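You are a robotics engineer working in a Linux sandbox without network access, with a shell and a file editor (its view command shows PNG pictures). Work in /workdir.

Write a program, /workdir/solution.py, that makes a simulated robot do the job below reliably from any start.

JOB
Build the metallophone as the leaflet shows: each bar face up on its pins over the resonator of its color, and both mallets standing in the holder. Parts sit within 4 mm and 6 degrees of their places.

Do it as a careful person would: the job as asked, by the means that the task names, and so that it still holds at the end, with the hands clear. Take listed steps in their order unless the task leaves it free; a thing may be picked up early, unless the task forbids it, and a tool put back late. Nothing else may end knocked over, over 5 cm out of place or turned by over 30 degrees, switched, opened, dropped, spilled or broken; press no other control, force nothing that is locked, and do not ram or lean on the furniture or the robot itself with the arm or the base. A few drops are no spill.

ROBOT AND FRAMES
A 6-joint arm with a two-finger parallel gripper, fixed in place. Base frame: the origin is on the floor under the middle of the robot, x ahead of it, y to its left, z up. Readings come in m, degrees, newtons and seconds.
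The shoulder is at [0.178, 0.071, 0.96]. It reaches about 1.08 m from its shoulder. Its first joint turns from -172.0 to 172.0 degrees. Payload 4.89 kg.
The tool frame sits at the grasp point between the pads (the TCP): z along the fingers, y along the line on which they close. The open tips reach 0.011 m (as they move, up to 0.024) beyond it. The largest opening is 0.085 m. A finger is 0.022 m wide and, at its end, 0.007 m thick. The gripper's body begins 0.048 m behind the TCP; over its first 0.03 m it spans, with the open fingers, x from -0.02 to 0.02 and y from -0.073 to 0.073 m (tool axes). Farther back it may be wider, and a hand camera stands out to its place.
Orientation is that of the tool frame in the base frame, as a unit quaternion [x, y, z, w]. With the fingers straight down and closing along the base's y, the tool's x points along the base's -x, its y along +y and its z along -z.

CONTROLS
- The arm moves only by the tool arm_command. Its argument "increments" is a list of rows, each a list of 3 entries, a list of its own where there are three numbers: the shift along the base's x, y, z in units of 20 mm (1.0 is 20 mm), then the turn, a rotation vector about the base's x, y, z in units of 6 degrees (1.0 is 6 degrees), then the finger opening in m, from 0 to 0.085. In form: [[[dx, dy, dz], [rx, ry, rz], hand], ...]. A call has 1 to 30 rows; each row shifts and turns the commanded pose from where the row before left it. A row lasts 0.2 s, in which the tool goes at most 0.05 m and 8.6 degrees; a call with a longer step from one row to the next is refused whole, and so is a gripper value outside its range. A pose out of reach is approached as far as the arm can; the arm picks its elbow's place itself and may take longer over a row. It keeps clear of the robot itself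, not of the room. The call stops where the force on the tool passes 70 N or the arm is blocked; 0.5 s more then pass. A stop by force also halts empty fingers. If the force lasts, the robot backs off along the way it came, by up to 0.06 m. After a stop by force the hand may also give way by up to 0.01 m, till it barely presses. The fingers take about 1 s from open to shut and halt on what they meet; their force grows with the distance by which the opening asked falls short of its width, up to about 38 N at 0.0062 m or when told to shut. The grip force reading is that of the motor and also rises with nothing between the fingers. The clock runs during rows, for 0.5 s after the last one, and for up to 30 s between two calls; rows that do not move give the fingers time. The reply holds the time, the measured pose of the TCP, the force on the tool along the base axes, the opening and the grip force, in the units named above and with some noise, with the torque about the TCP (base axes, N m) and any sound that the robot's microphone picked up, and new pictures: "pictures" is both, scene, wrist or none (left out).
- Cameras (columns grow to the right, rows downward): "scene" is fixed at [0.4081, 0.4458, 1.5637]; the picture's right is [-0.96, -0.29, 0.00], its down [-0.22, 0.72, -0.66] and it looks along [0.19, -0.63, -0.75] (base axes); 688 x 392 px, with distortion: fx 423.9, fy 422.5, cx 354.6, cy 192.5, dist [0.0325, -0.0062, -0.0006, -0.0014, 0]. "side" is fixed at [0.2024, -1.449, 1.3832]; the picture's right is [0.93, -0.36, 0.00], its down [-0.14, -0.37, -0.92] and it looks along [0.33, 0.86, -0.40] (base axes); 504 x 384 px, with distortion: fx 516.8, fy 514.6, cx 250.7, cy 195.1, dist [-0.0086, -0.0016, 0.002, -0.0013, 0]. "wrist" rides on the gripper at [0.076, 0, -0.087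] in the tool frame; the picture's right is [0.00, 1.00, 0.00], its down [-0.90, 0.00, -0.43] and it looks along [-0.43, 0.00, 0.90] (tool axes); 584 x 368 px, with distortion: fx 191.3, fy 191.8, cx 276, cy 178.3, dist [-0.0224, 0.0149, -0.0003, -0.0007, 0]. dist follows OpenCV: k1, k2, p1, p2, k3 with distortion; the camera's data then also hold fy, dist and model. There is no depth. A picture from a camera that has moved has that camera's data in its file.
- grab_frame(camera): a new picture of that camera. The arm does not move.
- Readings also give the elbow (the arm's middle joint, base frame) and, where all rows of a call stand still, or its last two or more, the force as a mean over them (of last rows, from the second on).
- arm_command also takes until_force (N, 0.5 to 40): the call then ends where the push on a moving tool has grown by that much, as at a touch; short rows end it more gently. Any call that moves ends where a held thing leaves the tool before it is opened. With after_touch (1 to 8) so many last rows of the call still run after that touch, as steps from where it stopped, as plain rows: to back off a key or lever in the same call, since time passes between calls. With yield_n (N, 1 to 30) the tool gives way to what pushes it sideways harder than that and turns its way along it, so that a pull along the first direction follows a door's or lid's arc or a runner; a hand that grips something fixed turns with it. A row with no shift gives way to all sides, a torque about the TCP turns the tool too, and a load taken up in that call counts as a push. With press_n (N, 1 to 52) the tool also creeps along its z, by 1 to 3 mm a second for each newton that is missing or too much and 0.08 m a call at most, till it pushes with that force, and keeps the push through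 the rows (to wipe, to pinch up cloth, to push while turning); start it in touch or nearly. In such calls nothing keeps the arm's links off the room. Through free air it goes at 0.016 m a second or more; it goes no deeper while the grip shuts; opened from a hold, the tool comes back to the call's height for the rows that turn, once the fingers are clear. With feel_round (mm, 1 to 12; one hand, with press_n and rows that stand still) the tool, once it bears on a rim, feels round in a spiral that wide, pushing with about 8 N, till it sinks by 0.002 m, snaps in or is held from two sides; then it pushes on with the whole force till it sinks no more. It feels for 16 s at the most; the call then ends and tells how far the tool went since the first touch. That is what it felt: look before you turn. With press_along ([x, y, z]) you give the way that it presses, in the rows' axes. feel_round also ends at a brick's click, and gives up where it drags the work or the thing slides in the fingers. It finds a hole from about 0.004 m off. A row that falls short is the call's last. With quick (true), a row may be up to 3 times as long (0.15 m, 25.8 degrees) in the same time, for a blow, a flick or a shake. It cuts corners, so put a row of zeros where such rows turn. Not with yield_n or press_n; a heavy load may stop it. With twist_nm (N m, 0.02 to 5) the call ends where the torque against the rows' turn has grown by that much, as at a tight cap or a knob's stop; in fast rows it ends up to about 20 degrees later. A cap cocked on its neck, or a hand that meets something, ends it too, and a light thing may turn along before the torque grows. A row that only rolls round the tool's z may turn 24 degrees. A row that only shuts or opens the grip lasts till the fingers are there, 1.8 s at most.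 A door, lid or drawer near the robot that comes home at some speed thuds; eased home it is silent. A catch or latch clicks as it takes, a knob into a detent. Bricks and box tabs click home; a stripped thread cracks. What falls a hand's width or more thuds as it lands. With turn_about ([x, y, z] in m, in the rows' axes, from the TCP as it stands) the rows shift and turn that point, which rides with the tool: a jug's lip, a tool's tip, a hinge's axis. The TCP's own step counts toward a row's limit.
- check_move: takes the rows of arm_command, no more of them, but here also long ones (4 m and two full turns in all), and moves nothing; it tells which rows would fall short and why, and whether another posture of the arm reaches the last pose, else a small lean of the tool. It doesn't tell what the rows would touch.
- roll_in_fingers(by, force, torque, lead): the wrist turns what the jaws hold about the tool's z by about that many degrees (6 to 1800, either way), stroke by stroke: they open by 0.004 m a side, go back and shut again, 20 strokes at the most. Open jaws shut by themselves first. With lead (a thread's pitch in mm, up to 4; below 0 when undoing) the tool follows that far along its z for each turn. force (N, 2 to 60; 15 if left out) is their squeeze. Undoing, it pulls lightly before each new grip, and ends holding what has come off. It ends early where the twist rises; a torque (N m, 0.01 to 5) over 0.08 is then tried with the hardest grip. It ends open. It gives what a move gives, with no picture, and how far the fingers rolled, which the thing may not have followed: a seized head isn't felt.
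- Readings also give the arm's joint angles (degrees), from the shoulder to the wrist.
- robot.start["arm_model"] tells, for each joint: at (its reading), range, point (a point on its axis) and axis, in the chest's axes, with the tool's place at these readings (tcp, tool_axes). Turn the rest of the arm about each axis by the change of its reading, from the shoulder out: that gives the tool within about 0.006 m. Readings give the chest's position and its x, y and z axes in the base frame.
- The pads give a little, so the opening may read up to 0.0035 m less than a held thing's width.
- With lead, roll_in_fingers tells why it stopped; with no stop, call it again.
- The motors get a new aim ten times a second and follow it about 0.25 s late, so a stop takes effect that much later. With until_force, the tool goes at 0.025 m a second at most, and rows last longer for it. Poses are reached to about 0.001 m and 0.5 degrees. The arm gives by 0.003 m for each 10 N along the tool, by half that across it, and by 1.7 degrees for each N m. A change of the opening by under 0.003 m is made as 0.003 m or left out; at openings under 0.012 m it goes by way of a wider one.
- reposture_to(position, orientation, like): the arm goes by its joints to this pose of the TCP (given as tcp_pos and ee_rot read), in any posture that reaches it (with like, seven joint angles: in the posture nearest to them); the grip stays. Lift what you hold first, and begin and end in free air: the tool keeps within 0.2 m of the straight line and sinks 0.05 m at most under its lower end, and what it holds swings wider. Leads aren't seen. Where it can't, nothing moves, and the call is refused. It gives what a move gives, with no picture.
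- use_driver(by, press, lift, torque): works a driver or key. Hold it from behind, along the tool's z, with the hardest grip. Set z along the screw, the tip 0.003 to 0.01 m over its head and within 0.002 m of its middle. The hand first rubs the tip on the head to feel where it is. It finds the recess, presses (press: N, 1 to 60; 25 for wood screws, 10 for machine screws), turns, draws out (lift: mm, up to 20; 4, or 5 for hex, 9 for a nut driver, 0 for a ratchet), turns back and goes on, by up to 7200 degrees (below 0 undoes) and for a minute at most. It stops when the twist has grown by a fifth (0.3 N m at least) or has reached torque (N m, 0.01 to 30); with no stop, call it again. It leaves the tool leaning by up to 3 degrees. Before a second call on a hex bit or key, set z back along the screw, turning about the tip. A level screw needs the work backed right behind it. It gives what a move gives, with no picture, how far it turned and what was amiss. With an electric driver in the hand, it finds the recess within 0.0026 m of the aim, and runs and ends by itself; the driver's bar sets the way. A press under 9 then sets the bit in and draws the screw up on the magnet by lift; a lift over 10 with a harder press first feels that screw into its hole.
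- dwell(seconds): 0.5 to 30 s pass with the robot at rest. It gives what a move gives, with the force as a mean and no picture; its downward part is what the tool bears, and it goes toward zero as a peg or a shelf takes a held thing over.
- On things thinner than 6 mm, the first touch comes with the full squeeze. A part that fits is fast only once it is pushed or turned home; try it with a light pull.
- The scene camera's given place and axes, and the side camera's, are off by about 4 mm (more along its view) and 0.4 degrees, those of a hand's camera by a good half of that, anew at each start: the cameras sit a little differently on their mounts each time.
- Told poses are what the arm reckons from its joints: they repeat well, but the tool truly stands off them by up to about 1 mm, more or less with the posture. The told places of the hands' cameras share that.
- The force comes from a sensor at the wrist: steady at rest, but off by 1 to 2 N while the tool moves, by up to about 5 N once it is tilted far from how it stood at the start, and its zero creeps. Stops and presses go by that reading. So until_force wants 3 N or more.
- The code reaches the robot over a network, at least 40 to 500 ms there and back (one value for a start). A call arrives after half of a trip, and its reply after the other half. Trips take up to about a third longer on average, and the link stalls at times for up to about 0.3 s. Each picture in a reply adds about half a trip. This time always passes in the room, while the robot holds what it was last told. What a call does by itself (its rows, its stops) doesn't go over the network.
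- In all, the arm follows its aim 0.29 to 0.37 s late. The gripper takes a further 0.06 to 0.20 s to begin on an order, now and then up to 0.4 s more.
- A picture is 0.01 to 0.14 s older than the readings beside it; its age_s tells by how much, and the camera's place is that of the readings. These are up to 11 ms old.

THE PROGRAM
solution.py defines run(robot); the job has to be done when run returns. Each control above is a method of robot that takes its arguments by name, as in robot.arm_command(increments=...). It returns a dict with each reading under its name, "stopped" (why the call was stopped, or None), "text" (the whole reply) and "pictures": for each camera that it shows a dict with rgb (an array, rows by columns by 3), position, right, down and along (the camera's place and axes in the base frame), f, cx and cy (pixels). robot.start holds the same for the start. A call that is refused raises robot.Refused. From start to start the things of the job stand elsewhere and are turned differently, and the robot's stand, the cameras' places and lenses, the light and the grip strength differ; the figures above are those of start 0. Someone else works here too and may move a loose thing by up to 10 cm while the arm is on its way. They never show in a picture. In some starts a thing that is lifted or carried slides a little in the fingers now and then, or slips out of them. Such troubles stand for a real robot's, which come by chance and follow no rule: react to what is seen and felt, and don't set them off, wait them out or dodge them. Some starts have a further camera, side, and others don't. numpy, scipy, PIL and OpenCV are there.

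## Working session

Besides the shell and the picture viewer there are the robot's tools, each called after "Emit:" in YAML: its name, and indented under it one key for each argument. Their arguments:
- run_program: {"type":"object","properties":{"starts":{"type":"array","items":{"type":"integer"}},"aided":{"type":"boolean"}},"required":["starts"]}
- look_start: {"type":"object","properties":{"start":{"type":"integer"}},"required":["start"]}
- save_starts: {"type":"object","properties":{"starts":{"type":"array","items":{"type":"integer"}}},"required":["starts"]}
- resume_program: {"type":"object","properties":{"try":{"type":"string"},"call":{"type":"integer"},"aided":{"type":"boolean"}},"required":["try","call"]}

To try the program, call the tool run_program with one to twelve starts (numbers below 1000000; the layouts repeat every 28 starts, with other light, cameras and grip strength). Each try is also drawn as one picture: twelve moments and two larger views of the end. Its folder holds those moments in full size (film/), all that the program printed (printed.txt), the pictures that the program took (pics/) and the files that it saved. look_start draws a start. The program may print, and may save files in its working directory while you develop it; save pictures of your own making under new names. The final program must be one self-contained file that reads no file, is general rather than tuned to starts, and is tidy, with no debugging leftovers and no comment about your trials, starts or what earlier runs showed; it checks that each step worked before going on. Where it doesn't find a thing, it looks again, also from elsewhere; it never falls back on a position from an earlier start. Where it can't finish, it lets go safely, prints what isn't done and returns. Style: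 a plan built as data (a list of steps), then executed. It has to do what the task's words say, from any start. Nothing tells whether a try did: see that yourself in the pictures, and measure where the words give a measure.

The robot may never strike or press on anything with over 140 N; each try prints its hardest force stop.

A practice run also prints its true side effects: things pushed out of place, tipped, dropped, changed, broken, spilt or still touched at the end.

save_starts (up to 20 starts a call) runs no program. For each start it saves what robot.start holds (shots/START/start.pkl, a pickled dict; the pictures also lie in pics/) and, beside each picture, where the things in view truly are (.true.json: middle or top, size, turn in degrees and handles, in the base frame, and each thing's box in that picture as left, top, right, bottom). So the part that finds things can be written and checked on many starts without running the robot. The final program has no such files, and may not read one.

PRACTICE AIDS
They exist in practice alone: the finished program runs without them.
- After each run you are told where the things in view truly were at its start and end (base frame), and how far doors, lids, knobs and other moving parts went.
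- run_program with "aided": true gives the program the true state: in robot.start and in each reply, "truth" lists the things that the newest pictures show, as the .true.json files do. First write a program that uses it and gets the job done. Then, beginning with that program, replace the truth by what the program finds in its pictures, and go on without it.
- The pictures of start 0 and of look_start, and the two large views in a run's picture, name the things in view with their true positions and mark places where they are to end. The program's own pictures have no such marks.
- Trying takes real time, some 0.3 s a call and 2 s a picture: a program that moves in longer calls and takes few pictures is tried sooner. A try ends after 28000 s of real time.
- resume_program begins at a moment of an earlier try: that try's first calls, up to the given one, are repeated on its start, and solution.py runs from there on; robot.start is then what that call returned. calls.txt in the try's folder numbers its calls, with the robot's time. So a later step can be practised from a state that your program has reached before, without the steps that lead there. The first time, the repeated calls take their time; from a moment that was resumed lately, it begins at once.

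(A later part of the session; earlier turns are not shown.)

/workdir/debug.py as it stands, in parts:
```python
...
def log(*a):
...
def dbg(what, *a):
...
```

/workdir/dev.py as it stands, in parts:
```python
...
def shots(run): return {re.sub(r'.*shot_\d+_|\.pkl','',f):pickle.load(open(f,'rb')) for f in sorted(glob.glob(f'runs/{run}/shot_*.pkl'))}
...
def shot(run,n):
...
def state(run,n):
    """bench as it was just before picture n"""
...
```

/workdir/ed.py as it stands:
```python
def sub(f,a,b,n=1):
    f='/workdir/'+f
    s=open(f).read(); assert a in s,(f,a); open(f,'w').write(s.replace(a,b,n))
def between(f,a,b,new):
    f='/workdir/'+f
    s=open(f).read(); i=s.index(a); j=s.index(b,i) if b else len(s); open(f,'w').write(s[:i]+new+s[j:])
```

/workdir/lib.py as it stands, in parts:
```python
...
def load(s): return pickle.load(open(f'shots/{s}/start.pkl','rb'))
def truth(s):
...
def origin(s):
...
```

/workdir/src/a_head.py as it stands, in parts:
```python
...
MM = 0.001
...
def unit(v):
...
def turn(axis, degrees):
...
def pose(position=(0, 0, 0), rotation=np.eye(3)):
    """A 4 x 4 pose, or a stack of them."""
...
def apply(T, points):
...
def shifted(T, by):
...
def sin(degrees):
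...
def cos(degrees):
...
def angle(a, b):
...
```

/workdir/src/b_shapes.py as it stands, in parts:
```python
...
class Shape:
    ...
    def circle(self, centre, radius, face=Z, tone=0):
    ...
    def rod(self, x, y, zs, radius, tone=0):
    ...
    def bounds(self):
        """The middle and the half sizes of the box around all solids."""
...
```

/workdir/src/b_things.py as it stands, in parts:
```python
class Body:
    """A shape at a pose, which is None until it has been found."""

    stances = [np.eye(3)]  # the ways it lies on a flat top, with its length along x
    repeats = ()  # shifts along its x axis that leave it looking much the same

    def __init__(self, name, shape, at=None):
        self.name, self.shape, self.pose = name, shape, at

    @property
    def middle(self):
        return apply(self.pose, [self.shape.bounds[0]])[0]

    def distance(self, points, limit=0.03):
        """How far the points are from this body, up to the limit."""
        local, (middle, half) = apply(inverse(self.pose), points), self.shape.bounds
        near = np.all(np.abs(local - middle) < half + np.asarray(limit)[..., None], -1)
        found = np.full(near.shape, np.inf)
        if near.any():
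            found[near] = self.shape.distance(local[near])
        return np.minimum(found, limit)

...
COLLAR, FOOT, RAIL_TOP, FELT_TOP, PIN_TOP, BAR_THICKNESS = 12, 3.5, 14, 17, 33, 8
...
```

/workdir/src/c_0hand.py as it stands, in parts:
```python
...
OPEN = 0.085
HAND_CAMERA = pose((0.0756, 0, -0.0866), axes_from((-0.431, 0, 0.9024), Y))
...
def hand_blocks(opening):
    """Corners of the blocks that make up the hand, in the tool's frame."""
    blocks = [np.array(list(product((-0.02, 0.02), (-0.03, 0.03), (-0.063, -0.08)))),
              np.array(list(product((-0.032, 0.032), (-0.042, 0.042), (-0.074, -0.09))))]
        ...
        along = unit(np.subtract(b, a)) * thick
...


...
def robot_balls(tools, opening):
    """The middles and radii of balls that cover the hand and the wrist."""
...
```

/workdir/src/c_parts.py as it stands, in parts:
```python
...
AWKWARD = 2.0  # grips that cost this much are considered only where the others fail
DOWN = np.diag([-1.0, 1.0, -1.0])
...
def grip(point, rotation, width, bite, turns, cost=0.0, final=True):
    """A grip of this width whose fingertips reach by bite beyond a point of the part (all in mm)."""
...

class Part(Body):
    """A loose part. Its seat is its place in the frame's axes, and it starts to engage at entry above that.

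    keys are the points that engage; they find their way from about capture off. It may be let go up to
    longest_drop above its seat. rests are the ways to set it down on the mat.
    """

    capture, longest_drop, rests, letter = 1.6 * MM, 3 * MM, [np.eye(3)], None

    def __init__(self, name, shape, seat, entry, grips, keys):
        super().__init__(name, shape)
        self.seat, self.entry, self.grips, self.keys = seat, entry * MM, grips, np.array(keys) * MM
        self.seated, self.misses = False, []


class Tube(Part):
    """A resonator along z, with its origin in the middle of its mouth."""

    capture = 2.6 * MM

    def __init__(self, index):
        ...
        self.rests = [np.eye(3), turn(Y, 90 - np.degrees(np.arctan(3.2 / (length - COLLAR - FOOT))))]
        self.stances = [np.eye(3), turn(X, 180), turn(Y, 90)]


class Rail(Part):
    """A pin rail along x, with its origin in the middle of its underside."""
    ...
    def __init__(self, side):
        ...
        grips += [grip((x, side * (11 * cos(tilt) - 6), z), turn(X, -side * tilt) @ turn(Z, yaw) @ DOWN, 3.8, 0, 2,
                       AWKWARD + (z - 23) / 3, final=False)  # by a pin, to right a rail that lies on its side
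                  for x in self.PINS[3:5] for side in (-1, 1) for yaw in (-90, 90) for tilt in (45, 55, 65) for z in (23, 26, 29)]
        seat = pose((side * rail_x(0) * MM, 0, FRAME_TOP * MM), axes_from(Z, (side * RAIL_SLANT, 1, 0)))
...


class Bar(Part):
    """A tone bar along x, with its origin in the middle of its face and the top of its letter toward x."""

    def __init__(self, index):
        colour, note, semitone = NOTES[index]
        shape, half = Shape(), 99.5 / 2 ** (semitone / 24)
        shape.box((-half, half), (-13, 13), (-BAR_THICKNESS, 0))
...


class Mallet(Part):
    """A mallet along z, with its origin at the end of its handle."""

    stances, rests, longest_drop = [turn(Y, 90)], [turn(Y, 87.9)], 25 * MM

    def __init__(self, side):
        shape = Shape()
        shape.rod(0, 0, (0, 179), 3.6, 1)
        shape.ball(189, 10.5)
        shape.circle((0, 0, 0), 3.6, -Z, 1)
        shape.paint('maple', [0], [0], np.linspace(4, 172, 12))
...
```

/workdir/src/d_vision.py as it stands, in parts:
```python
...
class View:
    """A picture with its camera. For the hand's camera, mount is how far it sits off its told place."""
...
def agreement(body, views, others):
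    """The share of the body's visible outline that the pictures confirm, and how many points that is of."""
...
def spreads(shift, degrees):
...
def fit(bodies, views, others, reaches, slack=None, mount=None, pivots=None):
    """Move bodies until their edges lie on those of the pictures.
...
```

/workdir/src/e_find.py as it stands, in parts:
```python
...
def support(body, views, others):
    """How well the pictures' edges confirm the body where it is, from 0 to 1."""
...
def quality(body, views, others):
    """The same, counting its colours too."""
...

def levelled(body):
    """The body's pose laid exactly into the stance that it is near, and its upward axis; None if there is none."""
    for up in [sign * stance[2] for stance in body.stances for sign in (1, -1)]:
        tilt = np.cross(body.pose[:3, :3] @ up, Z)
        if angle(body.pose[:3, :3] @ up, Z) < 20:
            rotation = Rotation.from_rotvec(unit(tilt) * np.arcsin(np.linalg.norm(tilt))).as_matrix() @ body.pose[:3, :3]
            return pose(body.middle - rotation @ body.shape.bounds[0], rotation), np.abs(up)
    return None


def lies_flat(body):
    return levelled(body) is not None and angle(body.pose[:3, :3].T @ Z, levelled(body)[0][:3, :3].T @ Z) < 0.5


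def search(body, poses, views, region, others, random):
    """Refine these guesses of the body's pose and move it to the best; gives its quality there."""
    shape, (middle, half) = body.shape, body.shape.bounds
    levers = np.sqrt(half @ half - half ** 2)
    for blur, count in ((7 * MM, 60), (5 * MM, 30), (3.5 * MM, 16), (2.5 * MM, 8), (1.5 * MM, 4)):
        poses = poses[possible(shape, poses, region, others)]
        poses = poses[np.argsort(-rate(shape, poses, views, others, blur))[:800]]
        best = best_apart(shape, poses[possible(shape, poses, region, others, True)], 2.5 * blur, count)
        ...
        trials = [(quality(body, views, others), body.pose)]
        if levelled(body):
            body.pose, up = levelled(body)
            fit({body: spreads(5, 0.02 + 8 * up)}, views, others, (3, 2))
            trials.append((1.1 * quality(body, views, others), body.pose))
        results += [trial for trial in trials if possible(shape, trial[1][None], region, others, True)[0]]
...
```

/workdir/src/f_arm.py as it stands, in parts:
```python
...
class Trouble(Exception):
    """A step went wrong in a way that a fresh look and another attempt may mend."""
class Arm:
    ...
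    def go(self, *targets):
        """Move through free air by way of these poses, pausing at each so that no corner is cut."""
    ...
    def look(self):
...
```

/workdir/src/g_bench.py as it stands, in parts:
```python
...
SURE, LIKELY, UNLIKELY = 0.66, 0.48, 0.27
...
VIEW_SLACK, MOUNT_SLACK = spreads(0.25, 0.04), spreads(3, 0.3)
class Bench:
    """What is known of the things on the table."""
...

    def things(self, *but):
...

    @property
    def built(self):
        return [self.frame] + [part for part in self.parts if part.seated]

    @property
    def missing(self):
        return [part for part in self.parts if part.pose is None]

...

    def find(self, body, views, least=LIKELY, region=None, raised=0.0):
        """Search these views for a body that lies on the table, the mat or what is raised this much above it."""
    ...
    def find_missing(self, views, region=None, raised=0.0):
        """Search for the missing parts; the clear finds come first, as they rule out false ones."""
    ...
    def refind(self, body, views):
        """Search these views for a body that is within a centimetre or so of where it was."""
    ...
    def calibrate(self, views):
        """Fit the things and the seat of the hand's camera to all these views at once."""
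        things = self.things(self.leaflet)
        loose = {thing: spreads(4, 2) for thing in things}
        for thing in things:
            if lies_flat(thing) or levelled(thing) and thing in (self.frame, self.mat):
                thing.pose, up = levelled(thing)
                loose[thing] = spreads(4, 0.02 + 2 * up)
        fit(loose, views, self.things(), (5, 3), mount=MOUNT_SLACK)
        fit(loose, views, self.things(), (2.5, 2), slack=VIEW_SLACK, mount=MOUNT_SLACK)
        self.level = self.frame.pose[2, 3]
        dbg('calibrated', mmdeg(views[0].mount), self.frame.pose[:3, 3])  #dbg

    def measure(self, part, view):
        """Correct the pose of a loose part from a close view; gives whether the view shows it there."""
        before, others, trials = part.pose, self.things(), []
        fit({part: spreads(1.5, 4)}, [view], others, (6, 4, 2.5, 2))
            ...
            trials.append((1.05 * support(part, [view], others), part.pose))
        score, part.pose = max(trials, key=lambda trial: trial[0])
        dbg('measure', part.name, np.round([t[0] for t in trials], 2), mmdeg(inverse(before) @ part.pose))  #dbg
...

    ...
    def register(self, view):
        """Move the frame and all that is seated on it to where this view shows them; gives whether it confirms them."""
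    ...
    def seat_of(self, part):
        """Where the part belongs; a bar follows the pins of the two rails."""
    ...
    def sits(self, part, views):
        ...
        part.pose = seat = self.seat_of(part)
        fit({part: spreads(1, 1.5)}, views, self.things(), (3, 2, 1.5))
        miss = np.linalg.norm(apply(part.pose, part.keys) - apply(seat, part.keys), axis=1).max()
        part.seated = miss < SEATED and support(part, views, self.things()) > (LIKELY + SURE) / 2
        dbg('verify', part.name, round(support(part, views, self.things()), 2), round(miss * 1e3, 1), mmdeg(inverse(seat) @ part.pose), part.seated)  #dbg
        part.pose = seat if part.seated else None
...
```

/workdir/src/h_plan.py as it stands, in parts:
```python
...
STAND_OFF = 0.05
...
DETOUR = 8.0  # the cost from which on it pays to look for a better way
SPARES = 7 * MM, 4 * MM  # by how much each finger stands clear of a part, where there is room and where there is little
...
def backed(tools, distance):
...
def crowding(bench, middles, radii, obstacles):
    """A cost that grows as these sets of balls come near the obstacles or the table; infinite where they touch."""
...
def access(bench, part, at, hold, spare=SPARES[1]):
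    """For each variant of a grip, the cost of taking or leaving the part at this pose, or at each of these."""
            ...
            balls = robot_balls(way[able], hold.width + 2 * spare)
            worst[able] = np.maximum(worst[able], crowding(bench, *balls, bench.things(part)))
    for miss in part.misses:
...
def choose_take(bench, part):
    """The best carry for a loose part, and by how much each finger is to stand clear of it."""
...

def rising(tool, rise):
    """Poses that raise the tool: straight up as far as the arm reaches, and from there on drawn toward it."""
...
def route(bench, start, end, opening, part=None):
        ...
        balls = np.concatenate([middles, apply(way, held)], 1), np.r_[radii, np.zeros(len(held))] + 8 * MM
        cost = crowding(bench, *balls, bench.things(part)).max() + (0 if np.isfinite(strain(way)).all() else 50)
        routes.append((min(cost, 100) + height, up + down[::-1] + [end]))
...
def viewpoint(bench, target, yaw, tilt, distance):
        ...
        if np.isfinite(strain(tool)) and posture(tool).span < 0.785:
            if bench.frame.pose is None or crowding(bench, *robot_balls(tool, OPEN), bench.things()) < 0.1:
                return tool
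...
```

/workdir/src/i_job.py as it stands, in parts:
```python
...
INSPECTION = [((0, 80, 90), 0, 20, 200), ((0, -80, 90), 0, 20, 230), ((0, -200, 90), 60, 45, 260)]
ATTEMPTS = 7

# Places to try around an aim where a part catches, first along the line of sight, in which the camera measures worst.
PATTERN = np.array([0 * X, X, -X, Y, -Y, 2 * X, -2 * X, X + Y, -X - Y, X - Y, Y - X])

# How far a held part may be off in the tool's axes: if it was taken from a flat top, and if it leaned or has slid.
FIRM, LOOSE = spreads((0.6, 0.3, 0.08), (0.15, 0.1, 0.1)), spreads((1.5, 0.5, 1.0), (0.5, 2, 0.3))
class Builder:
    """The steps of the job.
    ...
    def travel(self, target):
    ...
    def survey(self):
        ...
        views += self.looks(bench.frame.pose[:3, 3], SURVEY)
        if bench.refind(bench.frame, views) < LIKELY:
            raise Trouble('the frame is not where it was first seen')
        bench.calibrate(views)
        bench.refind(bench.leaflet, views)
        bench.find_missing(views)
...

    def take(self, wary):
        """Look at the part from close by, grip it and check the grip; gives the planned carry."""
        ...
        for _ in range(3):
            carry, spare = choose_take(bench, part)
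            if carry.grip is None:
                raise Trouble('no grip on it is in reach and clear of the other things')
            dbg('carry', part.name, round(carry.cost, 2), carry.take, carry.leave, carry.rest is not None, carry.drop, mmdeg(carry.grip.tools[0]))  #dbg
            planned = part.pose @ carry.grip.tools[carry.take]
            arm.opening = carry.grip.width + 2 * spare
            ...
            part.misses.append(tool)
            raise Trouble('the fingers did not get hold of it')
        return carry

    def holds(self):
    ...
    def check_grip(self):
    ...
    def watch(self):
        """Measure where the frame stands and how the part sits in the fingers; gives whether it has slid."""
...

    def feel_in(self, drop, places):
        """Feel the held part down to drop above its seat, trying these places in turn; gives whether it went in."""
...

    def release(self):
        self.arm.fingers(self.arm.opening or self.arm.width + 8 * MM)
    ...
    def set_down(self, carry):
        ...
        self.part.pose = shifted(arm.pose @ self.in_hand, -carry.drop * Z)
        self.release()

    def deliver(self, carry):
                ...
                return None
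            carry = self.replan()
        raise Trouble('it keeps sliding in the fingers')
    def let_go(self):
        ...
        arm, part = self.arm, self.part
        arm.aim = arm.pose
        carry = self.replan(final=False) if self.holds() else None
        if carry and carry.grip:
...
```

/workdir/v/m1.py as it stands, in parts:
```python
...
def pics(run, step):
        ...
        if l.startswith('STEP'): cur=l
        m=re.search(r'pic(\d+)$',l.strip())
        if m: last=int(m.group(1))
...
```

View /workdir/v/a.png

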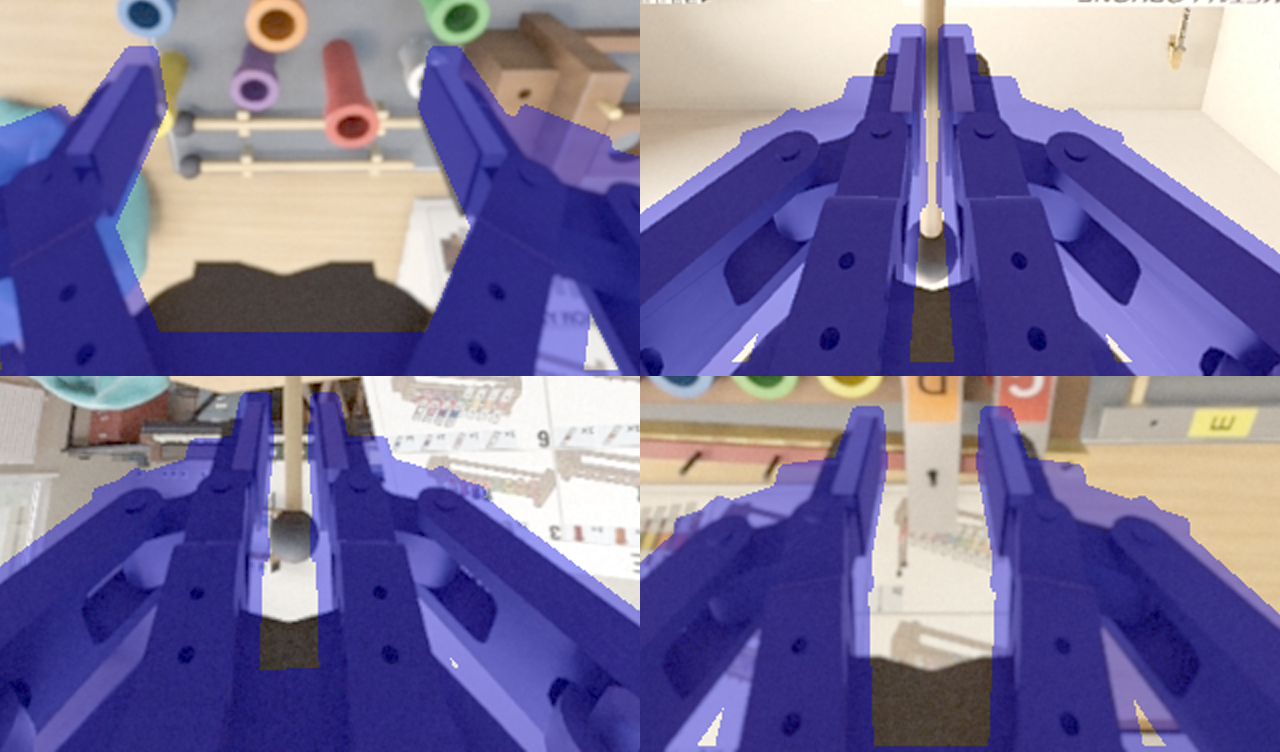

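```bash
cd /workdir; cp -r src v/src_014; cat > v/e15.py <<'E'
from ed import *
# hand mask
sub('src/c_0hand.py',"(-0.03, 0.03), (-0.063, -0.08)","(-0.03, 0.03), (-0.053, -0.08)")
# bodies
sub('src/b_shapes.py',"""    repeats = ()  # shifts along its x axis that leave it looking much the same
""","""    repeats = ()  # shifts along its x axis that leave it looking much the same
    rolls = False  # whether it is round about its z axis
""")
sub('src/b_shapes.py',"""    def distance(self, points, limit=0.03):""","""    @property
    def room_axes(self):
        \"\"\"The room's axes at the body's middle, as a pose in its own frame.\"\"\"
        return pose(self.shape.bounds[0], self.pose[:3, :3].T)

    def distance(self, points, limit=0.03):""")
# parts
between('src/c_parts.py','class Part(Body):','class Tube(Part):','''class Part(Body):
    """A loose part. Its seat is its place in the frame's axes, and it starts to engage at entry above that.

    keys are the points that engage. Each of the funnel's stages is how far off they may be, and how much
    deeper they then get (mm). It may be let go up to longest_drop above its seat. rests are the ways to set
    it down on the mat, and drag is the shut hand's hold on its top, if it can be dragged. It counts as
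    placed once it has been let go over its seat, and as seated while the pictures show it there.
    """

    funnel, longest_drop, rests, drag, letter = [(1.3, 99)], 3 * MM, [np.eye(3)], None, None

    def __init__(self, name, shape, seat, entry, grips, keys):
        super().__init__(name, shape)
        self.seat, self.entry, self.grips, self.keys = seat, entry * MM, grips, np.array(keys) * MM
        self.placed, self.seated, self.misses = False, False, []


''')
sub('src/c_parts.py',"    capture = 2.6 * MM\n","    funnel, rolls = [(2.6, FOOT), (0.9, 99)], True\n")
sub('src/c_parts.py',"self.stances = [np.eye(3), turn(X, 180), turn(Y, 90)]","self.stances = self.rests + [turn(X, 180)]")
sub('src/c_parts.py',"for tilt in (45, 55, 65) for z in (23, 26, 29)]","for tilt in (0, 45, 55, 65) for z in (23, 26, 29)]")
sub('src/c_parts.py',"# by a pin, to right a rail that lies on its side","# by a pin, for a rail that is hemmed in or lies on its side")
sub('src/c_parts.py','''top of its letter toward x."""

''','''top of its letter toward x."""

    drag = grip((0, 0, 0), DOWN, 0, 0, 2)

''')
sub('src/c_parts.py',"    stances, rests, longest_drop = [turn(Y, 90)], [turn(Y, 87.9)], 25 * MM\n",
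"    funnel, longest_drop, rolls = [(0.8, 99)], 25 * MM, True\n    rests, stances = [turn(Y, 87.9)], [turn(Y, 90), turn(Y, 87.9)]\n")
sub('src/c_parts.py',"shape.rod(0, 0, (0, 179), 3.6, 1)","shape.rod(0, 0, (0, 179), 3.5)")
sub('src/c_parts.py',"shape.circle((0, 0, 0), 3.6, -Z, 1)","shape.circle((0, 0, 0), 3.5, -Z)")
# levelling
between('src/e_find.py','def levelled(body):','def search(','''def levelled(body):
    """The body's pose laid exactly into the stance that it is nearest to; None if it is near none."""
    now, ups = body.pose[2, :3], np.array(body.stances)[:, 2]
    if body.rolls:
        ups = np.c_[np.outer(np.hypot(ups[:, 0], ups[:, 1]), unit(now[:2])), ups[:, 2]]
    up = ups[np.argmax(ups @ now)]
    rotation = body.pose[:3, :3] @ turn(unit(np.cross(up, now)), angle(up, now))
    return pose(body.middle - rotation @ body.shape.bounds[0], rotation) if angle(up, now) < 20 else None


def lies_flat(body):
    return levelled(body) is not None and angle(body.pose[2, :3], levelled(body)[2, :3]) < 0.5


def fit_level(body, views, others, reaches, rise):
    """Fit a body that stays level, and whose height may be off by rise (mm)."""
    body.pose = levelled(body)
    fit({body: spreads((5, 5, rise), (0.02, 0.02, 8))}, views, others, reaches, pivots={body: body.room_axes})


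''')
sub('src/e_find.py',"""        if levelled(body):
            body.pose, up = levelled(body)
            fit({body: spreads(5, 0.02 + 8 * up)}, views, others, (3, 2))
""","""        if levelled(body) is not None:
            fit_level(body, views, others, (3, 2), 5)
""")
# bench
between('src/g_bench.py',"        loose = {thing: spreads(4, 2) for thing in things}","        self.level = self.frame.pose[2, 3]\n        dbg('calibrated'","""        loose = {thing: spreads(4, 2) for thing in things}
        for thing in things:
            if lies_flat(thing) or thing in (self.frame, self.mat) and levelled(thing) is not None:
                thing.pose, loose[thing] = levelled(thing), spreads(4, (0.02, 0.02, 2))
        pivots = {thing: thing.room_axes for thing in things}
        fit(loose, views, self.things(), (5, 3), mount=MOUNT_SLACK, pivots=pivots)
        fit(loose, views, self.things(), (2.5, 2), slack=VIEW_SLACK, mount=MOUNT_SLACK, pivots=pivots)
""")
between('src/g_bench.py',"        before, others, trials = part.pose, self.things(), []","        score, part.pose = max(trials","""        before, others, bonus = part.pose, self.things(), 1.2 if lies_flat(part) else 1.0
        fit({part: spreads(1.5, 4)}, [view], others, (6, 4, 2.5, 2))
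        trials, part.pose = [(support(part, [view], others), part.pose)], before
        if levelled(part) is not None:
            fit_level(part, [view], others, (6, 4, 2.5, 2), 0.5)
            trials.append((bonus * support(part, [view], others), part.pose))
""")
sub('src/g_bench.py',"""    @property
    def built(self):""","""    def obstacles(self, *but):
        \"\"\"The things, and also the seats of parts that were left there and have not been seen since.\"\"\"
        return self.things(*but) + [Body(part.name, part.shape, self.frame.pose @ part.seat)
                                    for part in self.missing if part.placed]

    @property
    def built(self):""")
sub('src/g_bench.py',"fit({part: spreads(1, 1.5)}, views, self.things(), (3, 2, 1.5))","fit({part: spreads(1, 1.5)}, views, self.things(), (5, 3, 2, 1.5))")
# plan
sub('src/h_plan.py',"crowding(bench, *balls, bench.things(part)))","crowding(bench, *balls, bench.obstacles(part)))")
sub('src/h_plan.py',"cost = crowding(bench, *balls, bench.things(part)).max()","cost = crowding(bench, *balls, bench.obstacles(part)).max()")
sub('src/h_plan.py',"crowding(bench, *robot_balls(tool, OPEN), bench.things())","crowding(bench, *robot_balls(tool, OPEN), bench.obstacles())")
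sub('src/h_plan.py',"def rising(tool, rise):",'''def choose_drag(bench, part):
    """Where to press on a part that is hemmed in and how far to drag it to give the fingers room; None if nothing helps."""
    drags = np.concatenate([turn(Z, np.arange(0, 360, 30)) @ X * length for length in (0.012, 0.02, 0.03)])
    moved = shifted(part.pose, drags)
    presses = access(bench, part, part.pose, part.drag, 0) + access(bench, part, moved, part.drag, 0)
    takes = [access(bench, part, moved, hold, SPARES[0]).min(1) for hold in part.grips if hold.cost < AWKWARD]
    costs = presses.min(1) + np.min(takes, 0) + np.linalg.norm(drags, axis=1) / 0.03
    swept = np.concatenate([apply(shifted(part.pose, share * drags), part.shape.core) for share in (0.5, 1)], 1)
    for thing in bench.obstacles(part, bench.mat):
        costs[thing.distance(swept).min(1) < 0] = np.inf
    best = costs.argmin()
    return (part.drag.tools[presses[best].argmin()], drags[best]) if costs[best] < DETOUR else None


def rising(tool, rise):''')
E
python v/e15.py; grep -n "capture\|PATTERN" src/*.py
```

```text
src/c_parts.py:24:    keys are the points that engage; they find their way from about capture off. It may be let go up to
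src/c_parts.py:28:    capture, longest_drop, rests, letter = 1.6 * MM, 3 * MM, [np.eye(3)], None
src/c_parts.py:39:    capture = 2.6 * MM
src/i_job.py:15:PATTERN = np.array([0 * X, X, -X, Y, -Y, 2 * X, -2 * X, X + Y, -X - Y, X - Y, Y - X])
src/i_job.py:180:        for place in places @ sideways.T * part.capture:
src/i_job.py:182:            for offset in PATTERN[:5] @ sideways.T * 0.8 * MM:
src/i_job.py:201:        for count in (3, 5, len(PATTERN)):
src/i_job.py:205:            if self.feel_in(drop, PATTERN[:count]):Traceback (most recent call last):
  File "/workdir/v/e15.py", line 5, in <module>
    sub('src/b_shapes.py',"""    repeats = ()  # shifts along its x axis that leave it looking much the same
    ~~~^^^^^^^^^^^^^^^^^^^^^^^^^^^^^^^^^^^^^^^^^^^^^^^^^^^^^^^^^^^^^^^^^^^^^^^^^^^^^^^^^^^^^^^^^^^^^^^^^^^^^
    ""","""    repeats = ()  # shifts along its x axis that leave it looking much the same
    ^^^^^^^^^^^^^^^^^^^^^^^^^^^^^^^^^^^^^^^^^^^^^^^^^^^^^^^^^^^^^^^^^^^^^^^^^^^^^^^^^^^^^^
        rolls = False  # whether it is round about its z axis
        ^^^^^^^^^^^^^^^^^^^^^^^^^^^^^^^^^^^^^^^^^^^^^^^^^^^^^
    """)
    ^^^^
  File "/workdir/ed.py", line 3, in sub
    s=open(f).read(); assert a in s,(f,a); open(f,'w').write(s.replace(a,b,n))
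                             ^^^^^^
AssertionError: ('/workdir/src/b_shapes.py', '    repeats = ()  # shifts along its x axis that leave it looking much the same\n')
```

```bash
cd /workdir; grep -n "^class Body" src/*.py; cp v/src_014/* src/; sed -i "s#src/b_shapes.py#src/b_things.py#g" v/e15.py; python v/e15.py; grep -n "capture\|PATTERN" src/*.py
```

```text
src/b_things.py:1:class Body:
src/i_job.py:15:PATTERN = np.array([0 * X, X, -X, Y, -Y, 2 * X, -2 * X, X + Y, -X - Y, X - Y, Y - X])
src/i_job.py:180:        for place in places @ sideways.T * part.capture:
src/i_job.py:182:            for offset in PATTERN[:5] @ sideways.T * 0.8 * MM:
src/i_job.py:201:        for count in (3, 5, len(PATTERN)):
src/i_job.py:205:            if self.feel_in(drop, PATTERN[:count]):
```

```bash
cd /workdir; cat > v/e16.py <<'E'
from ed import *
sub('src/c_parts.py',"""        self.placed, self.seated, self.misses = False, False, []
""","""        self.placed, self.seated, self.misses = False, False, []

    def catches(self, gaps):
        \"\"\"How plausible it is that the part should catch with its keys this far from their places.\"\"\"
        misses, depths = np.hypot(gaps[:, 0], gaps[:, 1]) / MM, (self.entry - gaps[:, 2]) / MM
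        free = sum(depth * (misses < off) for off, depth in self.funnel)
        return np.exp(-((depths - free) / 0.7) ** 2) + 0.15 * (depths > 1.5) * (depths < free) + 0.01
""")
between('src/i_job.py',"# Places to try around","# How far a held part","""# Rounds of feeling for a seat: the number of tries, and by how much (mm) the camera may misjudge the part's distance.
FEELING = [(8, 1.2), (16, 2.2), (24, 3.5)]

""")
between('src/i_job.py',"    def feel_in(self","    def release(self)",'''    def feel_in(self, drop, tries, spread):
        """Feel the held part down to drop above its seat; gives whether it went in.

        errors are guesses at how far it is from where it seems to be. Each time that it catches, those that
        do not explain this lose belief, and the next try goes where most belief is left.
        """
        arm, part, random = self.arm, self.part, self.bench.random
        sight = arm.pose[:3, :3] @ unit(apply(self.in_hand, part.keys).mean(0) - HAND_CAMERA[:3, 3])
        errors = random.standard_t(3, (30000, 4)) @ np.r_[np.diag((0.5, 0.5, spread / 2)), [spread * sight]] * MM
        home, belief = pose(arm.pose[:3, 3] - self.gap(), arm.aim[:3, :3]), np.ones(len(errors))
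        place, start = np.zeros(3), part.entry + 3.5 * MM
        for _ in range(tries):
            line = shifted(home, place)
            arm.feel((shifted(arm.aim, (start - self.gap()[2]) * Z), 3 * MM), (shifted(line, start * Z), 1.5 * MM),
                     (shifted(line, max(start - 10 * MM, drop) * Z), 1.5 * MM), (shifted(line, drop * Z), 4 * MM), force=10)
            self.check_grip()
            gap = self.gap()
            dbg('insert', round((gap[2] - part.entry) * 1e3, 1), 'aim', (place[:2] * 1e3).round(1), 'at', (gap[:2] * 1e3).round(1), 'sight', sight.round(1), round(gap[2] * 1e3, 1), round(drop * 1e3, 1))  #dbg
            if gap[2] < max(drop + 3 * MM, part.longest_drop):
                return True
            belief *= part.catches(gap + errors + random.normal(0, 0.2 * MM, errors.shape))
            places = -random.choice(errors, 400, p=belief / belief.sum()) * (X + Y)
            place = places[np.exp(-np.sum((places[:, None] - places) ** 2, 2) / (0.9 * MM) ** 2).sum(1).argmax()]
            start = gap[2] + 2 * MM if np.linalg.norm((place - gap)[:2]) < 1.5 * MM else max(gap[2], part.entry) + 3 * MM
        arm.go(shifted(arm.aim, (part.entry + 12 * MM - self.gap()[2]) * Z))
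        return False

    def insert(self, drop):
        """Lower the held part into its seat; gives False if it has slid in the fingers instead."""
        for tries, spread in FEELING:
            self.arm.feel((shifted(self.bench.seat_of(self.part), (self.part.entry + 5 * MM) * Z) @ inverse(self.in_hand), 5 * MM))
            if self.watch():
                return False
            if self.feel_in(drop, tries, spread):
                return True
        raise Trouble('it does not go into its place')

''')
sub('src/i_job.py',"""        if bench.refind(bench.frame, views) < LIKELY:
            raise Trouble('the frame is not where it was first seen')
        bench.calibrate(views)
""","""        if bench.refind(bench.frame, views) > UNLIKELY:
            bench.calibrate(views)
        if bench.frame.pose is None or support(bench.frame, views, bench.things()) < LIKELY:
            raise Trouble('the frame is not where it was first seen')
""")
sub('src/i_job.py',"""            carry, spare = choose_take(bench, part)
            if carry.grip is None:
""","""            carry, spare = choose_take(bench, part)
            if carry.cost > DETOUR and part.drag and self.make_room():
                carry, spare = choose_take(bench, part)
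            if carry.grip is None:
""")
sub('src/i_job.py',"""    def take(self, wary):""",'''    def make_room(self):
        """Drag the part clear of its neighbours with the shut fingers; gives whether there is a way to."""
        arm, part = self.arm, self.part
        press, drag = choose_drag(self.bench, part) or (None, None)
        if press is not None:
            dbg('drag', part.name, (drag * 1e3).round(1))  #dbg
            arm.opening, tool = 0, part.pose @ press
            self.travel(backed(tool, STAND_OFF))
            if not self.bench.measure(part, arm.look()):
                raise Trouble('it is not where it was')
            tool = part.pose @ press
            if not arm.feel((backed(tool, 6 * MM), 5 * MM), (backed(tool, -6 * MM), 1.5 * MM)):
                raise Trouble('the fingers did not meet it')
            arm.feel((backed(arm.aim, -2 * MM), 1 * MM), (shifted(backed(arm.aim, -2 * MM), drag), 3 * MM), force=25)
            arm.go(backed(arm.aim, STAND_OFF))
            part.pose = shifted(part.pose, drag)
        return press is not None

    def take(self, wary):''')
sub('src/i_job.py',"""            raise Trouble('the fingers did not get hold of it')
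        return carry""","""            raise Trouble('the fingers did not get hold of it')
        part.placed = False
        return carry""")
sub('src/i_job.py',"""                self.release()
                view, part.pose""","""                part.placed = True
                self.release()
                view, part.pose""")
sub('src/i_job.py',"        arm.aim = arm.pose\n        carry = self.replan","        carry = self.replan")
sub('src/i_job.py',"ATTEMPTS = 7","ATTEMPTS = 9")
E
python v/e16.py; cat > v/sim1.py <<'E'
from dev import *
import types
rng=np.random.default_rng(1)
def trial(part,err,elev,funnel):
    b=Builder.__new__(Builder); b.bench=types.SimpleNamespace(random=rng); b.part=part
    sight=np.array([cos(elev),0,-sin(elev)])
    b.in_hand=pose(HAND_CAMERA[:3,3]+0.1*sight-part.keys.mean(0))
    arm=b.arm=types.SimpleNamespace(pose=pose(0.06*Z),aim=pose(0.06*Z)); n=[0]
    b.gap=lambda: arm.pose[:3,3].copy(); b.check_grip=lambda: None
    def feel(*legs,force):
        n[0]+=1
        p=legs[-1][0][:3,3]+np.r_[rng.normal(0,.5*MM,2),0]
        miss=np.linalg.norm((p+err)[:2])/MM
        z=part.entry-sum(d*(miss<o) for o,d in funnel)*MM-err[2]+rng.normal(0,.25*MM)
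        p[2]=max(z,p[2]); arm.pose=pose(p); arm.aim=pose(p)
    arm.feel=feel; arm.go=lambda t: None
    for tr,sp in FEELING:
        if b.feel_in(.005,tr,sp): return n[0]
    return 99
def rep(name,part,f,elev,funnel):
    r=np.array([trial(part,f(np.array([cos(elev),0,-sin(elev)]))*MM+rng.normal(0,.45*MM,3),elev,funnel) for _ in range(60)])
    print(name,'median',np.median(r),'p90',np.percentile(r,90),'max',r.max(),'fail',(r==99).sum())
m=Mallet(1); t=Tube(3)
rep('mallet plain',m,lambda s:0*s,20,[(.8,99)])
rep('mallet slide 3.5 ray',m,lambda s:3.5*s,20,[(.8,99)])
rep('mallet slide 3.5 ray steep',m,lambda s:3.5*s,42,[(.8,99)])
rep('mallet slide 3.5 down',m,lambda s:-3.5*Z,20,[(.8,99)])
rep('mallet 3.5 horiz steep',m,lambda s:3.5*X,42,[(.8,99)])
rep('mallet 6 ray',m,lambda s:-6*s,20,[(.8,99)])
rep('tube plain',t,lambda s:0*s,50,[(2.4,3.5),(.9,99)])
rep('tube ray',t,lambda s:-3.5*s,40,[(2.4,3.5),(.9,99)])
E
export OMP_NUM_THREADS=1; time python v/sim1.py
```

```text
mallet plain median 1.0 p90 5.200000000000003 max 30 fail 0
mallet slide 3.5 ray median 6.5 p90 16.0 max 30 fail 0
mallet slide 3.5 ray steep median 3.0 p90 6.100000000000001 max 40 fail 0
mallet slide 3.5 down median 1.0 p90 9.0 max 23 fail 0
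mallet 3.5 horiz steep median 33.0 p90 99.0 max 99 fail 10
mallet 6 ray median 17.0 p90 34.0 max 99 fail 2
tube plain median 1.0 p90 3.0 max 4 fail 0
tube ray median 7.0 p90 15.0 max 18 fail 0
real	0m28.934s
user	0m28.827s
sys	0m0.044s
```

```bash
cd /workdir; python - <<'E'
from ed import *
between('src/i_job.py',"        sight = arm.pose[:3, :3] @ unit(","        home, belief","""        sight = unit(apply(self.in_hand, part.keys).mean(0) - HAND_CAMERA[:3, 3])
        ways = np.r_[np.diag((spread / 2, 0.4 + spread / 12, spread / 2)), [spread * sight]] @ arm.pose[:3, :3].T
        errors = random.standard_t(3, (30000, 4)) @ ways * MM
""")
sub('src/i_job.py',"'sight', sight.round(1)","'sight', unit(ways[3]).round(1)")
E
export OMP_NUM_THREADS=1; time python v/sim1.py
cat > v/m5.py <<'E'
from dev import *
# present / absent mallet scores
def sc(b,part,views):
    keep=part.pose,part.seated
    part.pose=seat=b.seat_of(part)
    fit({part: spreads(1, 1.5)}, views, b.things(), (5,3, 2, 1.5))
    r=(round(support(part,views,b.things()),2),round(quality(part,views,b.things()),2),round(agreement(part,views,b.things())[1]))
    part.pose,part.seated=keep
    return '%.2f/%.2f/%d'%r
for s,n in ((3,88),(9,88),(10,89),(13,101),(22,92)):
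    run=f'014_start{s}'
    b,v=state(run,n); far,near=b.parts[-2:]; far.pose=b.seat_of(far); b.register(v)
    print(s,'after release: far',sc(b,far,[v]),'near(absent)',sc(b,near,[v]))
    if s in (3,10,13):
        vs=[shot(run,k) for k in range(n+1,n+4)]
        print('   around: far',sc(b,far,vs),'near(absent)',sc(b,near,vs),[sc(b,far,[v]) for v in vs],[sc(b,near,[v]) for v in vs])
E
python v/m5.py
```

```text
mallet plain median 1.0 p90 4.200000000000003 max 9 fail 0
mallet slide 3.5 ray median 6.0 p90 14.0 max 19 fail 0
mallet slide 3.5 ray steep median 4.0 p90 8.0 max 19 fail 0
mallet slide 3.5 down median 2.0 p90 9.0 max 25 fail 0
mallet 3.5 horiz steep median 21.0 p90 42.300000000000004 max 99 fail 4
mallet 6 ray median 16.0 p90 33.2 max 99 fail 3
tube plain median 2.0 p90 3.0 max 7 fail 0
tube ray median 6.0 p90 15.0 max 21 fail 0
3 after release: far 0.66/0.66/94 near(absent) 0.19/0.10/42
   around: far 0.76/0.76/197 near(absent) 0.30/0.21/217 ['0.72/0.72/86', '0.71/0.48/78', '0.47/0.32/33'] ['0.07/0.05/66', '0.47/0.33/87', '0.22/0.15/63']
9 after release: far 0.68/0.66/93 near(absent) 0.26/0.18/39
10 after release: far 0.61/0.61/95 near(absent) 0.25/0.14/53
   around: far 0.73/0.73/189 near(absent) 0.29/0.19/212 ['0.79/0.79/82', '0.63/0.43/75', '0.51/0.34/33'] ['0.08/0.05/61', '0.44/0.30/87', '0.23/0.15/64']
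13 after release: far 0.74/0.74/96 near(absent) 0.16/0.11/58
   around: far 0.63/0.63/224 near(absent) 0.17/0.08/211 ['0.72/0.49/67', '0.69/0.47/75', '0.30/0.30/83'] ['0.22/0.15/63', '0.10/0.07/81', '0.20/0.09/67']
22 after release: far 0.68/0.63/93 near(absent) 0.19/0.13/53
real	0m27.051s
user	0m26.981s
sys	0m0.044s
```

```bash
cd /workdir; grep -h "^verify" runs/014_start*/log.txt | grep -v mallet | awk '{k=($NF=="True")?"T":"F"; for(i=2;i<=NF;i++) if($i ~ /^0\.[0-9]+$/){print k,$(i-1),$i,$(i+1); break}}' | sort -k1,1 -k3,3n | awk '$1=="F" || (c++<14)' | tr '\n' ';'; echo; sed -n '/STEP fit the white/,/STEP fit the far pin/p' runs/014_start0/log.txt | grep -vE '^   (off|c[0-9])' | cut -c1-160
```

```text
F resonator 0.0 0.0;F resonator 0.03 0.9;F bar 0.17 2.9;F bar 0.18 2.4;F bar 0.2 3.0;F rail 0.2 1.4;F rail 0.23 2.5;F resonator 0.25 2.4;F bar 0.31 1.9;F resonator 0.45 0.6;T resonator 0.61 1.3;T resonator 0.62 1.4;T resonator 0.64 2.8;T resonator 0.7 0.6;T resonator 0.71 0.4;T resonator 0.71 0.6;T resonator 0.71 0.7;T bar 0.72 0.9;T resonator 0.72 0.3;T resonator 0.72 0.7;T resonator 0.73 0.3;T resonator 0.73 0.4;T resonator 0.73 0.4;T resonator 0.73 0.4;
STEP fit the white resonator
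carry white resonator 4.54 23 4 False 0.0085 [-15.1   0.   -0.5   0.  110.    0. ]
measure white resonator [0.62] [-0.81  0.33 -0.95  1.06  0.61  0.  ]
register [-0.66  0.65  0.03  0.05  0.    0.02] True
watch [0.56 0.5  0.34 0.43 0.34 0.32] [ 0.26  0.05  0.42 -0.02  0.77  0.01] keys [[0.5, -0.7, 50.4]]
register [ 0.17  0.36  0.21 -0.04 -0.03 -0.02] True
watch [0.63 0.56 0.3  0.32 0.21 0.48] [ 1.71 -0.01 -0.55 -0.01 -0.43  0.02] keys [[-0.7, -1.7, 28.6]]
insert 23.3 26 8.5 [0. 0.] [0.1 0.2] [0.2 0.3] [2.5, 2.2, 2.4] [-0.2 -0.3 -0.9]
insert 23.4 26 8.5 [0. 0.] [0.  0.2] [0.7 1.2] [1.6, 1.9, 1.6] [-0.2 -0.3 -0.9]
insert 9.4 26 8.5 [0. 0.] [-0.3 -0.7] [-0.7 -1.3] [0.4, -0.4, 1.7] [-0.2 -0.3 -0.9]
register [-0.3  -0.27 -0.19 -0.15  0.04  0.02] True
verify white resonator 0.45 0.6 [ 0.35 -0.19  0.14 -0.26 -0.26  0.  ] False
TROUBLE it does not sit in its place
follow_frame 0.67 1137
verify white resonator 0.8 1.2 [ 0.64 -0.27 -0.01 -0.31 -0.67 -0.  ] True
STEP fit the far pin rail
```

```bash
cd /workdir; python - <<'E'
from ed import *
sub('src/g_bench.py',"support(part, views, self.things()) > (LIKELY + SURE) / 2\n","support(part, views, self.things()) > LIKELY\n")
E
cat v/f3.py; cat v/p1.py
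```

```text
import sys,time; sys.path.insert(0,'.')
from dev import *
import dev,os
def run(r):
    s=int(r.split('start')[1]); st=pickle.load(open(f'runs/{r}/start.pkl','rb')); mount=np.eye(4)
    views=[View(c,mount,c['w']) for c in shots(r).values()]
    if r[:3]=='006': views.insert(0,View(st['pictures']['wrist'],mount,.085))
    fixed=[View(st['pictures'][c]) for c in('scene','side') if c in st['pictures']]
    parts=[Bar(i) for i in range(8)]+[Rail(1),Rail(-1),Mallet(1),Mallet(-1)]+[Tube(i) for i in range(8)]
    b=Bench(parts); Q={}; t0=time.time()
    dev.dbg=lambda w,n,q,*a: Q.__setitem__(n,q)
    b.find(b.frame,views[:2]+fixed); near=views[1:]
    b.refind(b.frame,near); b.calibrate(near)
    b.find(b.mat,near); b.find(b.leaflet,near+fixed); b.calibrate(near)
    N=0
    for least in(SURE,SURE,.56,LIKELY):
        for p in parts:
            if p.pose is None: b.find(p,near,least); N+=1
    b.calibrate(near)
    o=np.r_[origin(s%28),0]+[.75,-.252,.749]; T=truth(s%28); E=[]
    line=f'{r} t={time.time()-t0:.0f} n={N} F{((b.frame.pose[:3,3]-o)*1e3).round(1)} m{(mount[:3,3]*1e3).round(1)} '
    for p in [b.mat,b.leaflet]+parts:
        n=p.name
        if p.pose is None: line+=f'| {n} LOST q{Q[n]} '; continue
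        nm=n.lower().replace(' bar',' tone bar').replace('far ','').replace('near ','')
        e=[np.linalg.norm(p.middle-b.frame.pose[:3,3]+o-t['centre'])*1e3 for t in T if t['name']==nm]; tl=angle(p.pose[:3,2],Z)
        if e and min(e)<2.5 and Q[n]>.6 and tl<1.5: continue
        nom={'mat':[(-62,-18,-4)],'leaflet':[(252,-19,105)],'high c tone bar':[(-144,-350,11)],'mallet':[(36,-346,14),(84,-346,14)]}.get(nm)
        rel=(p.middle-b.frame.pose[:3,3])*1e3
        if nom and np.linalg.norm(rel-nom,axis=1).min()<(12 if n=='leaflet' else 4) and Q[n]>.6: continue
        line+=f'| {n[:6]} q{Q[n]:.2f} '+(f'e{min(e):.0f}' if e else str(rel.round()))+f' t{tl:.0f} '
    print(line,flush=True)
    pickle.dump(({p.name:p.pose for p in b.things()},mount),open(f'v/fd_{r}.pkl','wb'))
from multiprocessing import Pool
cv2.setNumThreads(1)
R=[r for r in sorted(os.listdir('runs')) if any(r.startswith(a) for a in sys.argv[1:])]
with Pool(2) as p: p.map(run,R,1)
import sys,time; sys.path.insert(0,'.')
from dev import *
import os
def mk():
    return [Tube(i) for i in range(8)]+[Rail(1),Rail(-1)]+[Bar(i) for i in range(8)]+[Mallet(1),Mallet(-1)]
def run(r):
    P,mount=pickle.load(open(f'v/fd_{r}.pkl','rb')); parts=mk(); b=Bench(parts)
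    for t in [b.frame,b.mat,b.leaflet]+parts: t.pose=P.get(t.name)
    b.frame.pose[2,3]-=.001; b.level=b.frame.pose[2,3]; out=r+': '; t0=time.time()
    for p in parts:
        for k in range(3):
            if p.pose is None: out+=f'| {p.name} none '; break
            c,sp=choose_take(b,p)
            if c.grip is None: out+=f'| {p.name} INFEASIBLE '; break
            goal=b.seat_of(p) if c.rest is None else c.rest
            t1,t2=p.pose@c.grip.tools[c.take],goal@c.grip.tools[c.leave]
            if c.cost>2.2 or k: out+=f'| {p.name[:8]} {c.cost:.1f} t{angle(t1[:3,2],-Z):.0f}>{angle(t2[:3,2],-Z):.0f} '+(f'd{c.drop*1e3:.0f} ' if c.rest is None else f'REST{c.drop*1e3:.0f} ')+(f'g{c.grip.cost:.1f} ' if c.grip.cost>.9 else '')+('tight ' if sp<.005 else '')
            if c.rest is None: break
            p.pose=c.rest
        p.pose=b.seat_of(p); p.seated=True
    print(out,f'{time.time()-t0:.0f}s',flush=True)
from multiprocessing import Pool
R=[r[3:-4] for r in sorted(os.listdir('v')) if any(r.startswith('fd_'+a) for a in sys.argv[1:])]
with Pool(2) as p: p.map(run,R,1)
```

```bash
cd /workdir; cat > v/f4.py <<'E'
import sys,time
from dev import *
import dev,os
def survey_shots(r):
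    last=0
    for l in open(f'runs/{r}/log.txt'):
        if l.startswith(('calibrated','TROUBLE')): break
        m=re.search(r'pic(\d+)$',l.strip())
        if m: last=int(m.group(1))
    return range(1,last+1)
def run(r):
    s=int(r.split('start')[1]); mount=np.eye(4)
    if r[:3]=='007': views=[View(c,mount,c['w']) for c in shots(r).values()]; k=2
    else:
        views=[shot(r,n) for n in survey_shots(r)]; k=2
        for v in views: v.mount=mount
    st=load(s) if s<34 else pickle.load(open(f'runs/{r}/start.pkl','rb'))
    fixed=[View(st['pictures'][c]) for c in('scene','side') if c in st['pictures']]
    parts=[*map(Tube,range(8)),Rail(1),Rail(-1),*map(Bar,range(8)),Mallet(1),Mallet(-1)]
    b=Bench(parts); Q={}; t0=time.time()
    def d(w,*a):
        if w=='find': Q[a[0]]=a[1]
    dev.dbg=d
    for t in (b.frame,b.leaflet,b.mat): b.find(t,views[:k]+fixed,.35)
    q=b.refind(b.frame,views); b.calibrate(views); q2=support(b.frame,views,b.things())
    b.refind(b.leaflet,views); b.find_missing(views); b.calibrate(views)
    o=np.r_[origin(s%28),0]+[.75,-.252,.749]; T=truth(s%28)
    line=f'{r} t={time.time()-t0:.0f} fq{q:.2f}>{q2:.2f} F{((b.frame.pose[:3,3]-o)*1e3).round(1)} m{(mount[:3,3]*1e3).round(1)} '
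    for p in [b.mat,b.leaflet]+parts:
        n=p.name
        if p.pose is None: line+=f'| {n} LOST q{Q[n]} '; continue
        nm=n.lower().replace(' bar',' tone bar').replace('far ','').replace('near ','')
        e=[np.linalg.norm(p.middle-b.frame.pose[:3,3]+o-t['centre'])*1e3 for t in T if t['name']==nm]; tl=angle(p.pose[:3,2],Z)
        if e and min(e)<2.5 and Q[n]>.6 and tl<1.5: continue
        nom={'mat':[(-62,-18,-4)],'leaflet':[(252,-19,105)],'high c tone bar':[(-144,-350,11)],'mallet':[(36,-346,14),(84,-346,14)]}.get(nm)
        rel=(p.middle-b.frame.pose[:3,3])*1e3
        if nom and np.linalg.norm(rel-nom,axis=1).min()<(12 if n=='leaflet' else 4) and Q[n]>.6 and (nm!='mallet' or abs(tl-90)<.1): continue
        line+=f'| {n[:6]} q{Q[n]:.2f} '+(f'e{min(e):.0f}' if e else str(rel.round()))+f' t{tl:.1f} '
    print(line,flush=True)
    pickle.dump(({p.name:p.pose for p in b.things()},mount),open(f'v/fd_{r}.pkl','wb'))
from multiprocessing import Pool
cv2.setNumThreads(1)
R=[r for r in sorted(os.listdir('runs')) if any(r.startswith(a) for a in sys.argv[1:])]
with Pool(2) as p: p.map(run,R,1)
E
export OMP_NUM_THREADS=1; time python v/f4.py 014 007
```

```text
007_start20 t=62 fq0.71>0.86 F[-0.1  0.5 -0.3] m[ 1.2  2.2 -0.7] | white  q0.73 [ 135. -126.   11.] t60.5 
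007_start18 t=89 fq0.44>0.85 F[-0.7 -1.  -0.6] m[ 0.4  0.5 -6. ] | leafle q0.52 [-329. -317.   98.] t57.0 | white  q0.59 [179. 121.  32.] t81.9 | G bar q0.59 e0 t0.0 | high C q0.65 [ 163. -136.   -6.] t42.3 
007_start23 t=68 fq0.70>0.81 F[ 1.3 -0.8 -1. ] m[-1.1  0.7  0.4] | mat q0.73 [-59. -17.  -9.] t0.1 | white  q0.67 [129. -49.   6.] t81.9 
007_start38 t=74 fq0.56>0.76 F[-1.5  0.5 -1.5] m[1.2 0.6 0.8] | mat q0.67 [-57. -21.  -6.] t0.1 | white  q0.67 [-137. -244.   19.] t0.0 | near p q0.69 e1 t15.6 | low C  q0.79 e1 t7.1 
007_start9 t=74 fq0.76>0.85 F[ 0.9 -0.1 -0.9] m[ 0.5 -0.4  0.3] | mat q0.82 [-59. -17.  -9.] t0.1 | white  q0.79 [ -33. -306.   19.] t0.0 | G bar q0.84 e1 t5.4 
014_start0 t=94 fq0.60>0.76 F[ 0.9  1.2 -0.5] m[0.1 1.3 0.2] | white  q0.60 [ 136. -121.   11.] t58.9 | near p q0.50 e12 t90.0 
014_start10 t=67 fq0.60>0.82 F[-0.7 -0.3  0. ] m[0.2 0.2 2. ] | white  q0.73 [-137. -244.   19.] t0.0 | near p q0.80 e1 t16.2 
014_start13 t=76 fq0.71>0.83 F[ 0.8  0.5 -0.4] m[ 1.2  2.3 -2.6] | white  q0.66 [-258. -166.    6.] t81.9 
014_start19 t=76 fq0.47>0.77 F[-0.2  1.8  0.3] m[ 1.5 -1.6 -2.4] | white  q0.68 [ -22. -254.   19.] t0.0 | G bar q0.63 e1 t38.6 
014_start22 t=71 fq0.57>0.86 F[-0.5 -0.1 -1.5] m[-1.4 -0.3 -4.7] | green  q0.74 e0 t51.2 | white  q0.86 [ -22. -254.   19.] t0.0 
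014_start25 t=73 fq0.57>0.86 F[-1.3  0.2  0.5] m[-0.1  0.3  3.7] | mat q0.74 [-58. -19.  -6.] t0.1 | yellow q0.71 e1 t46.2 | white  q0.88 [ -15. -432.   19.] t0.0 | near p q0.82 e1 t90.0 | E bar q0.58 e1 t0.0 
014_start9 t=88 fq0.79>0.86 F[ 0.9  0.1 -0.4] m[ 0.6 -0.1  0.1] | white  q0.78 [ -33. -306.   19.] t0.0 | G bar q0.84 e0 t4.2 
014_start3 t=137 fq0.60>0.79 F[-1.3  0.8 -0.8] m[ 0.8 -1.8  3.8] | white  q0.70 [ -22. -254.   19.] t0.0 | far pin rail LOST q0.0 | near pin rail LOST q0.0 multiprocessing.pool.RemoteTraceback: 
"""
Traceback (most recent call last):
  File "/workdir/v/f4.py", line 25, in run
    q=b.refind(b.frame,views); b.calibrate(views); q2=support(b.frame,views,b.things())
                               ~~~~~~~~~~~^^^^^^^
  File "src/g_bench.py", line 86, in calibrate
    self.level = self.frame.pose[2, 3]
                 ~~~~~~~~~~~~~~~^^^^^^
TypeError: 'NoneType' object is not subscriptable
"""

The above exception was the direct cause of the following exception:

Traceback (most recent call last):
  File "/workdir/v/f4.py", line 44, in <module>
    with Pool(2) as p: p.map(run,R,1)
                       ~~~~~^^^^^^^^^
TypeError: 'NoneType' object is not subscriptable

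real	9m1.784s
user	16m38.810s
sys	0m22.294s
```

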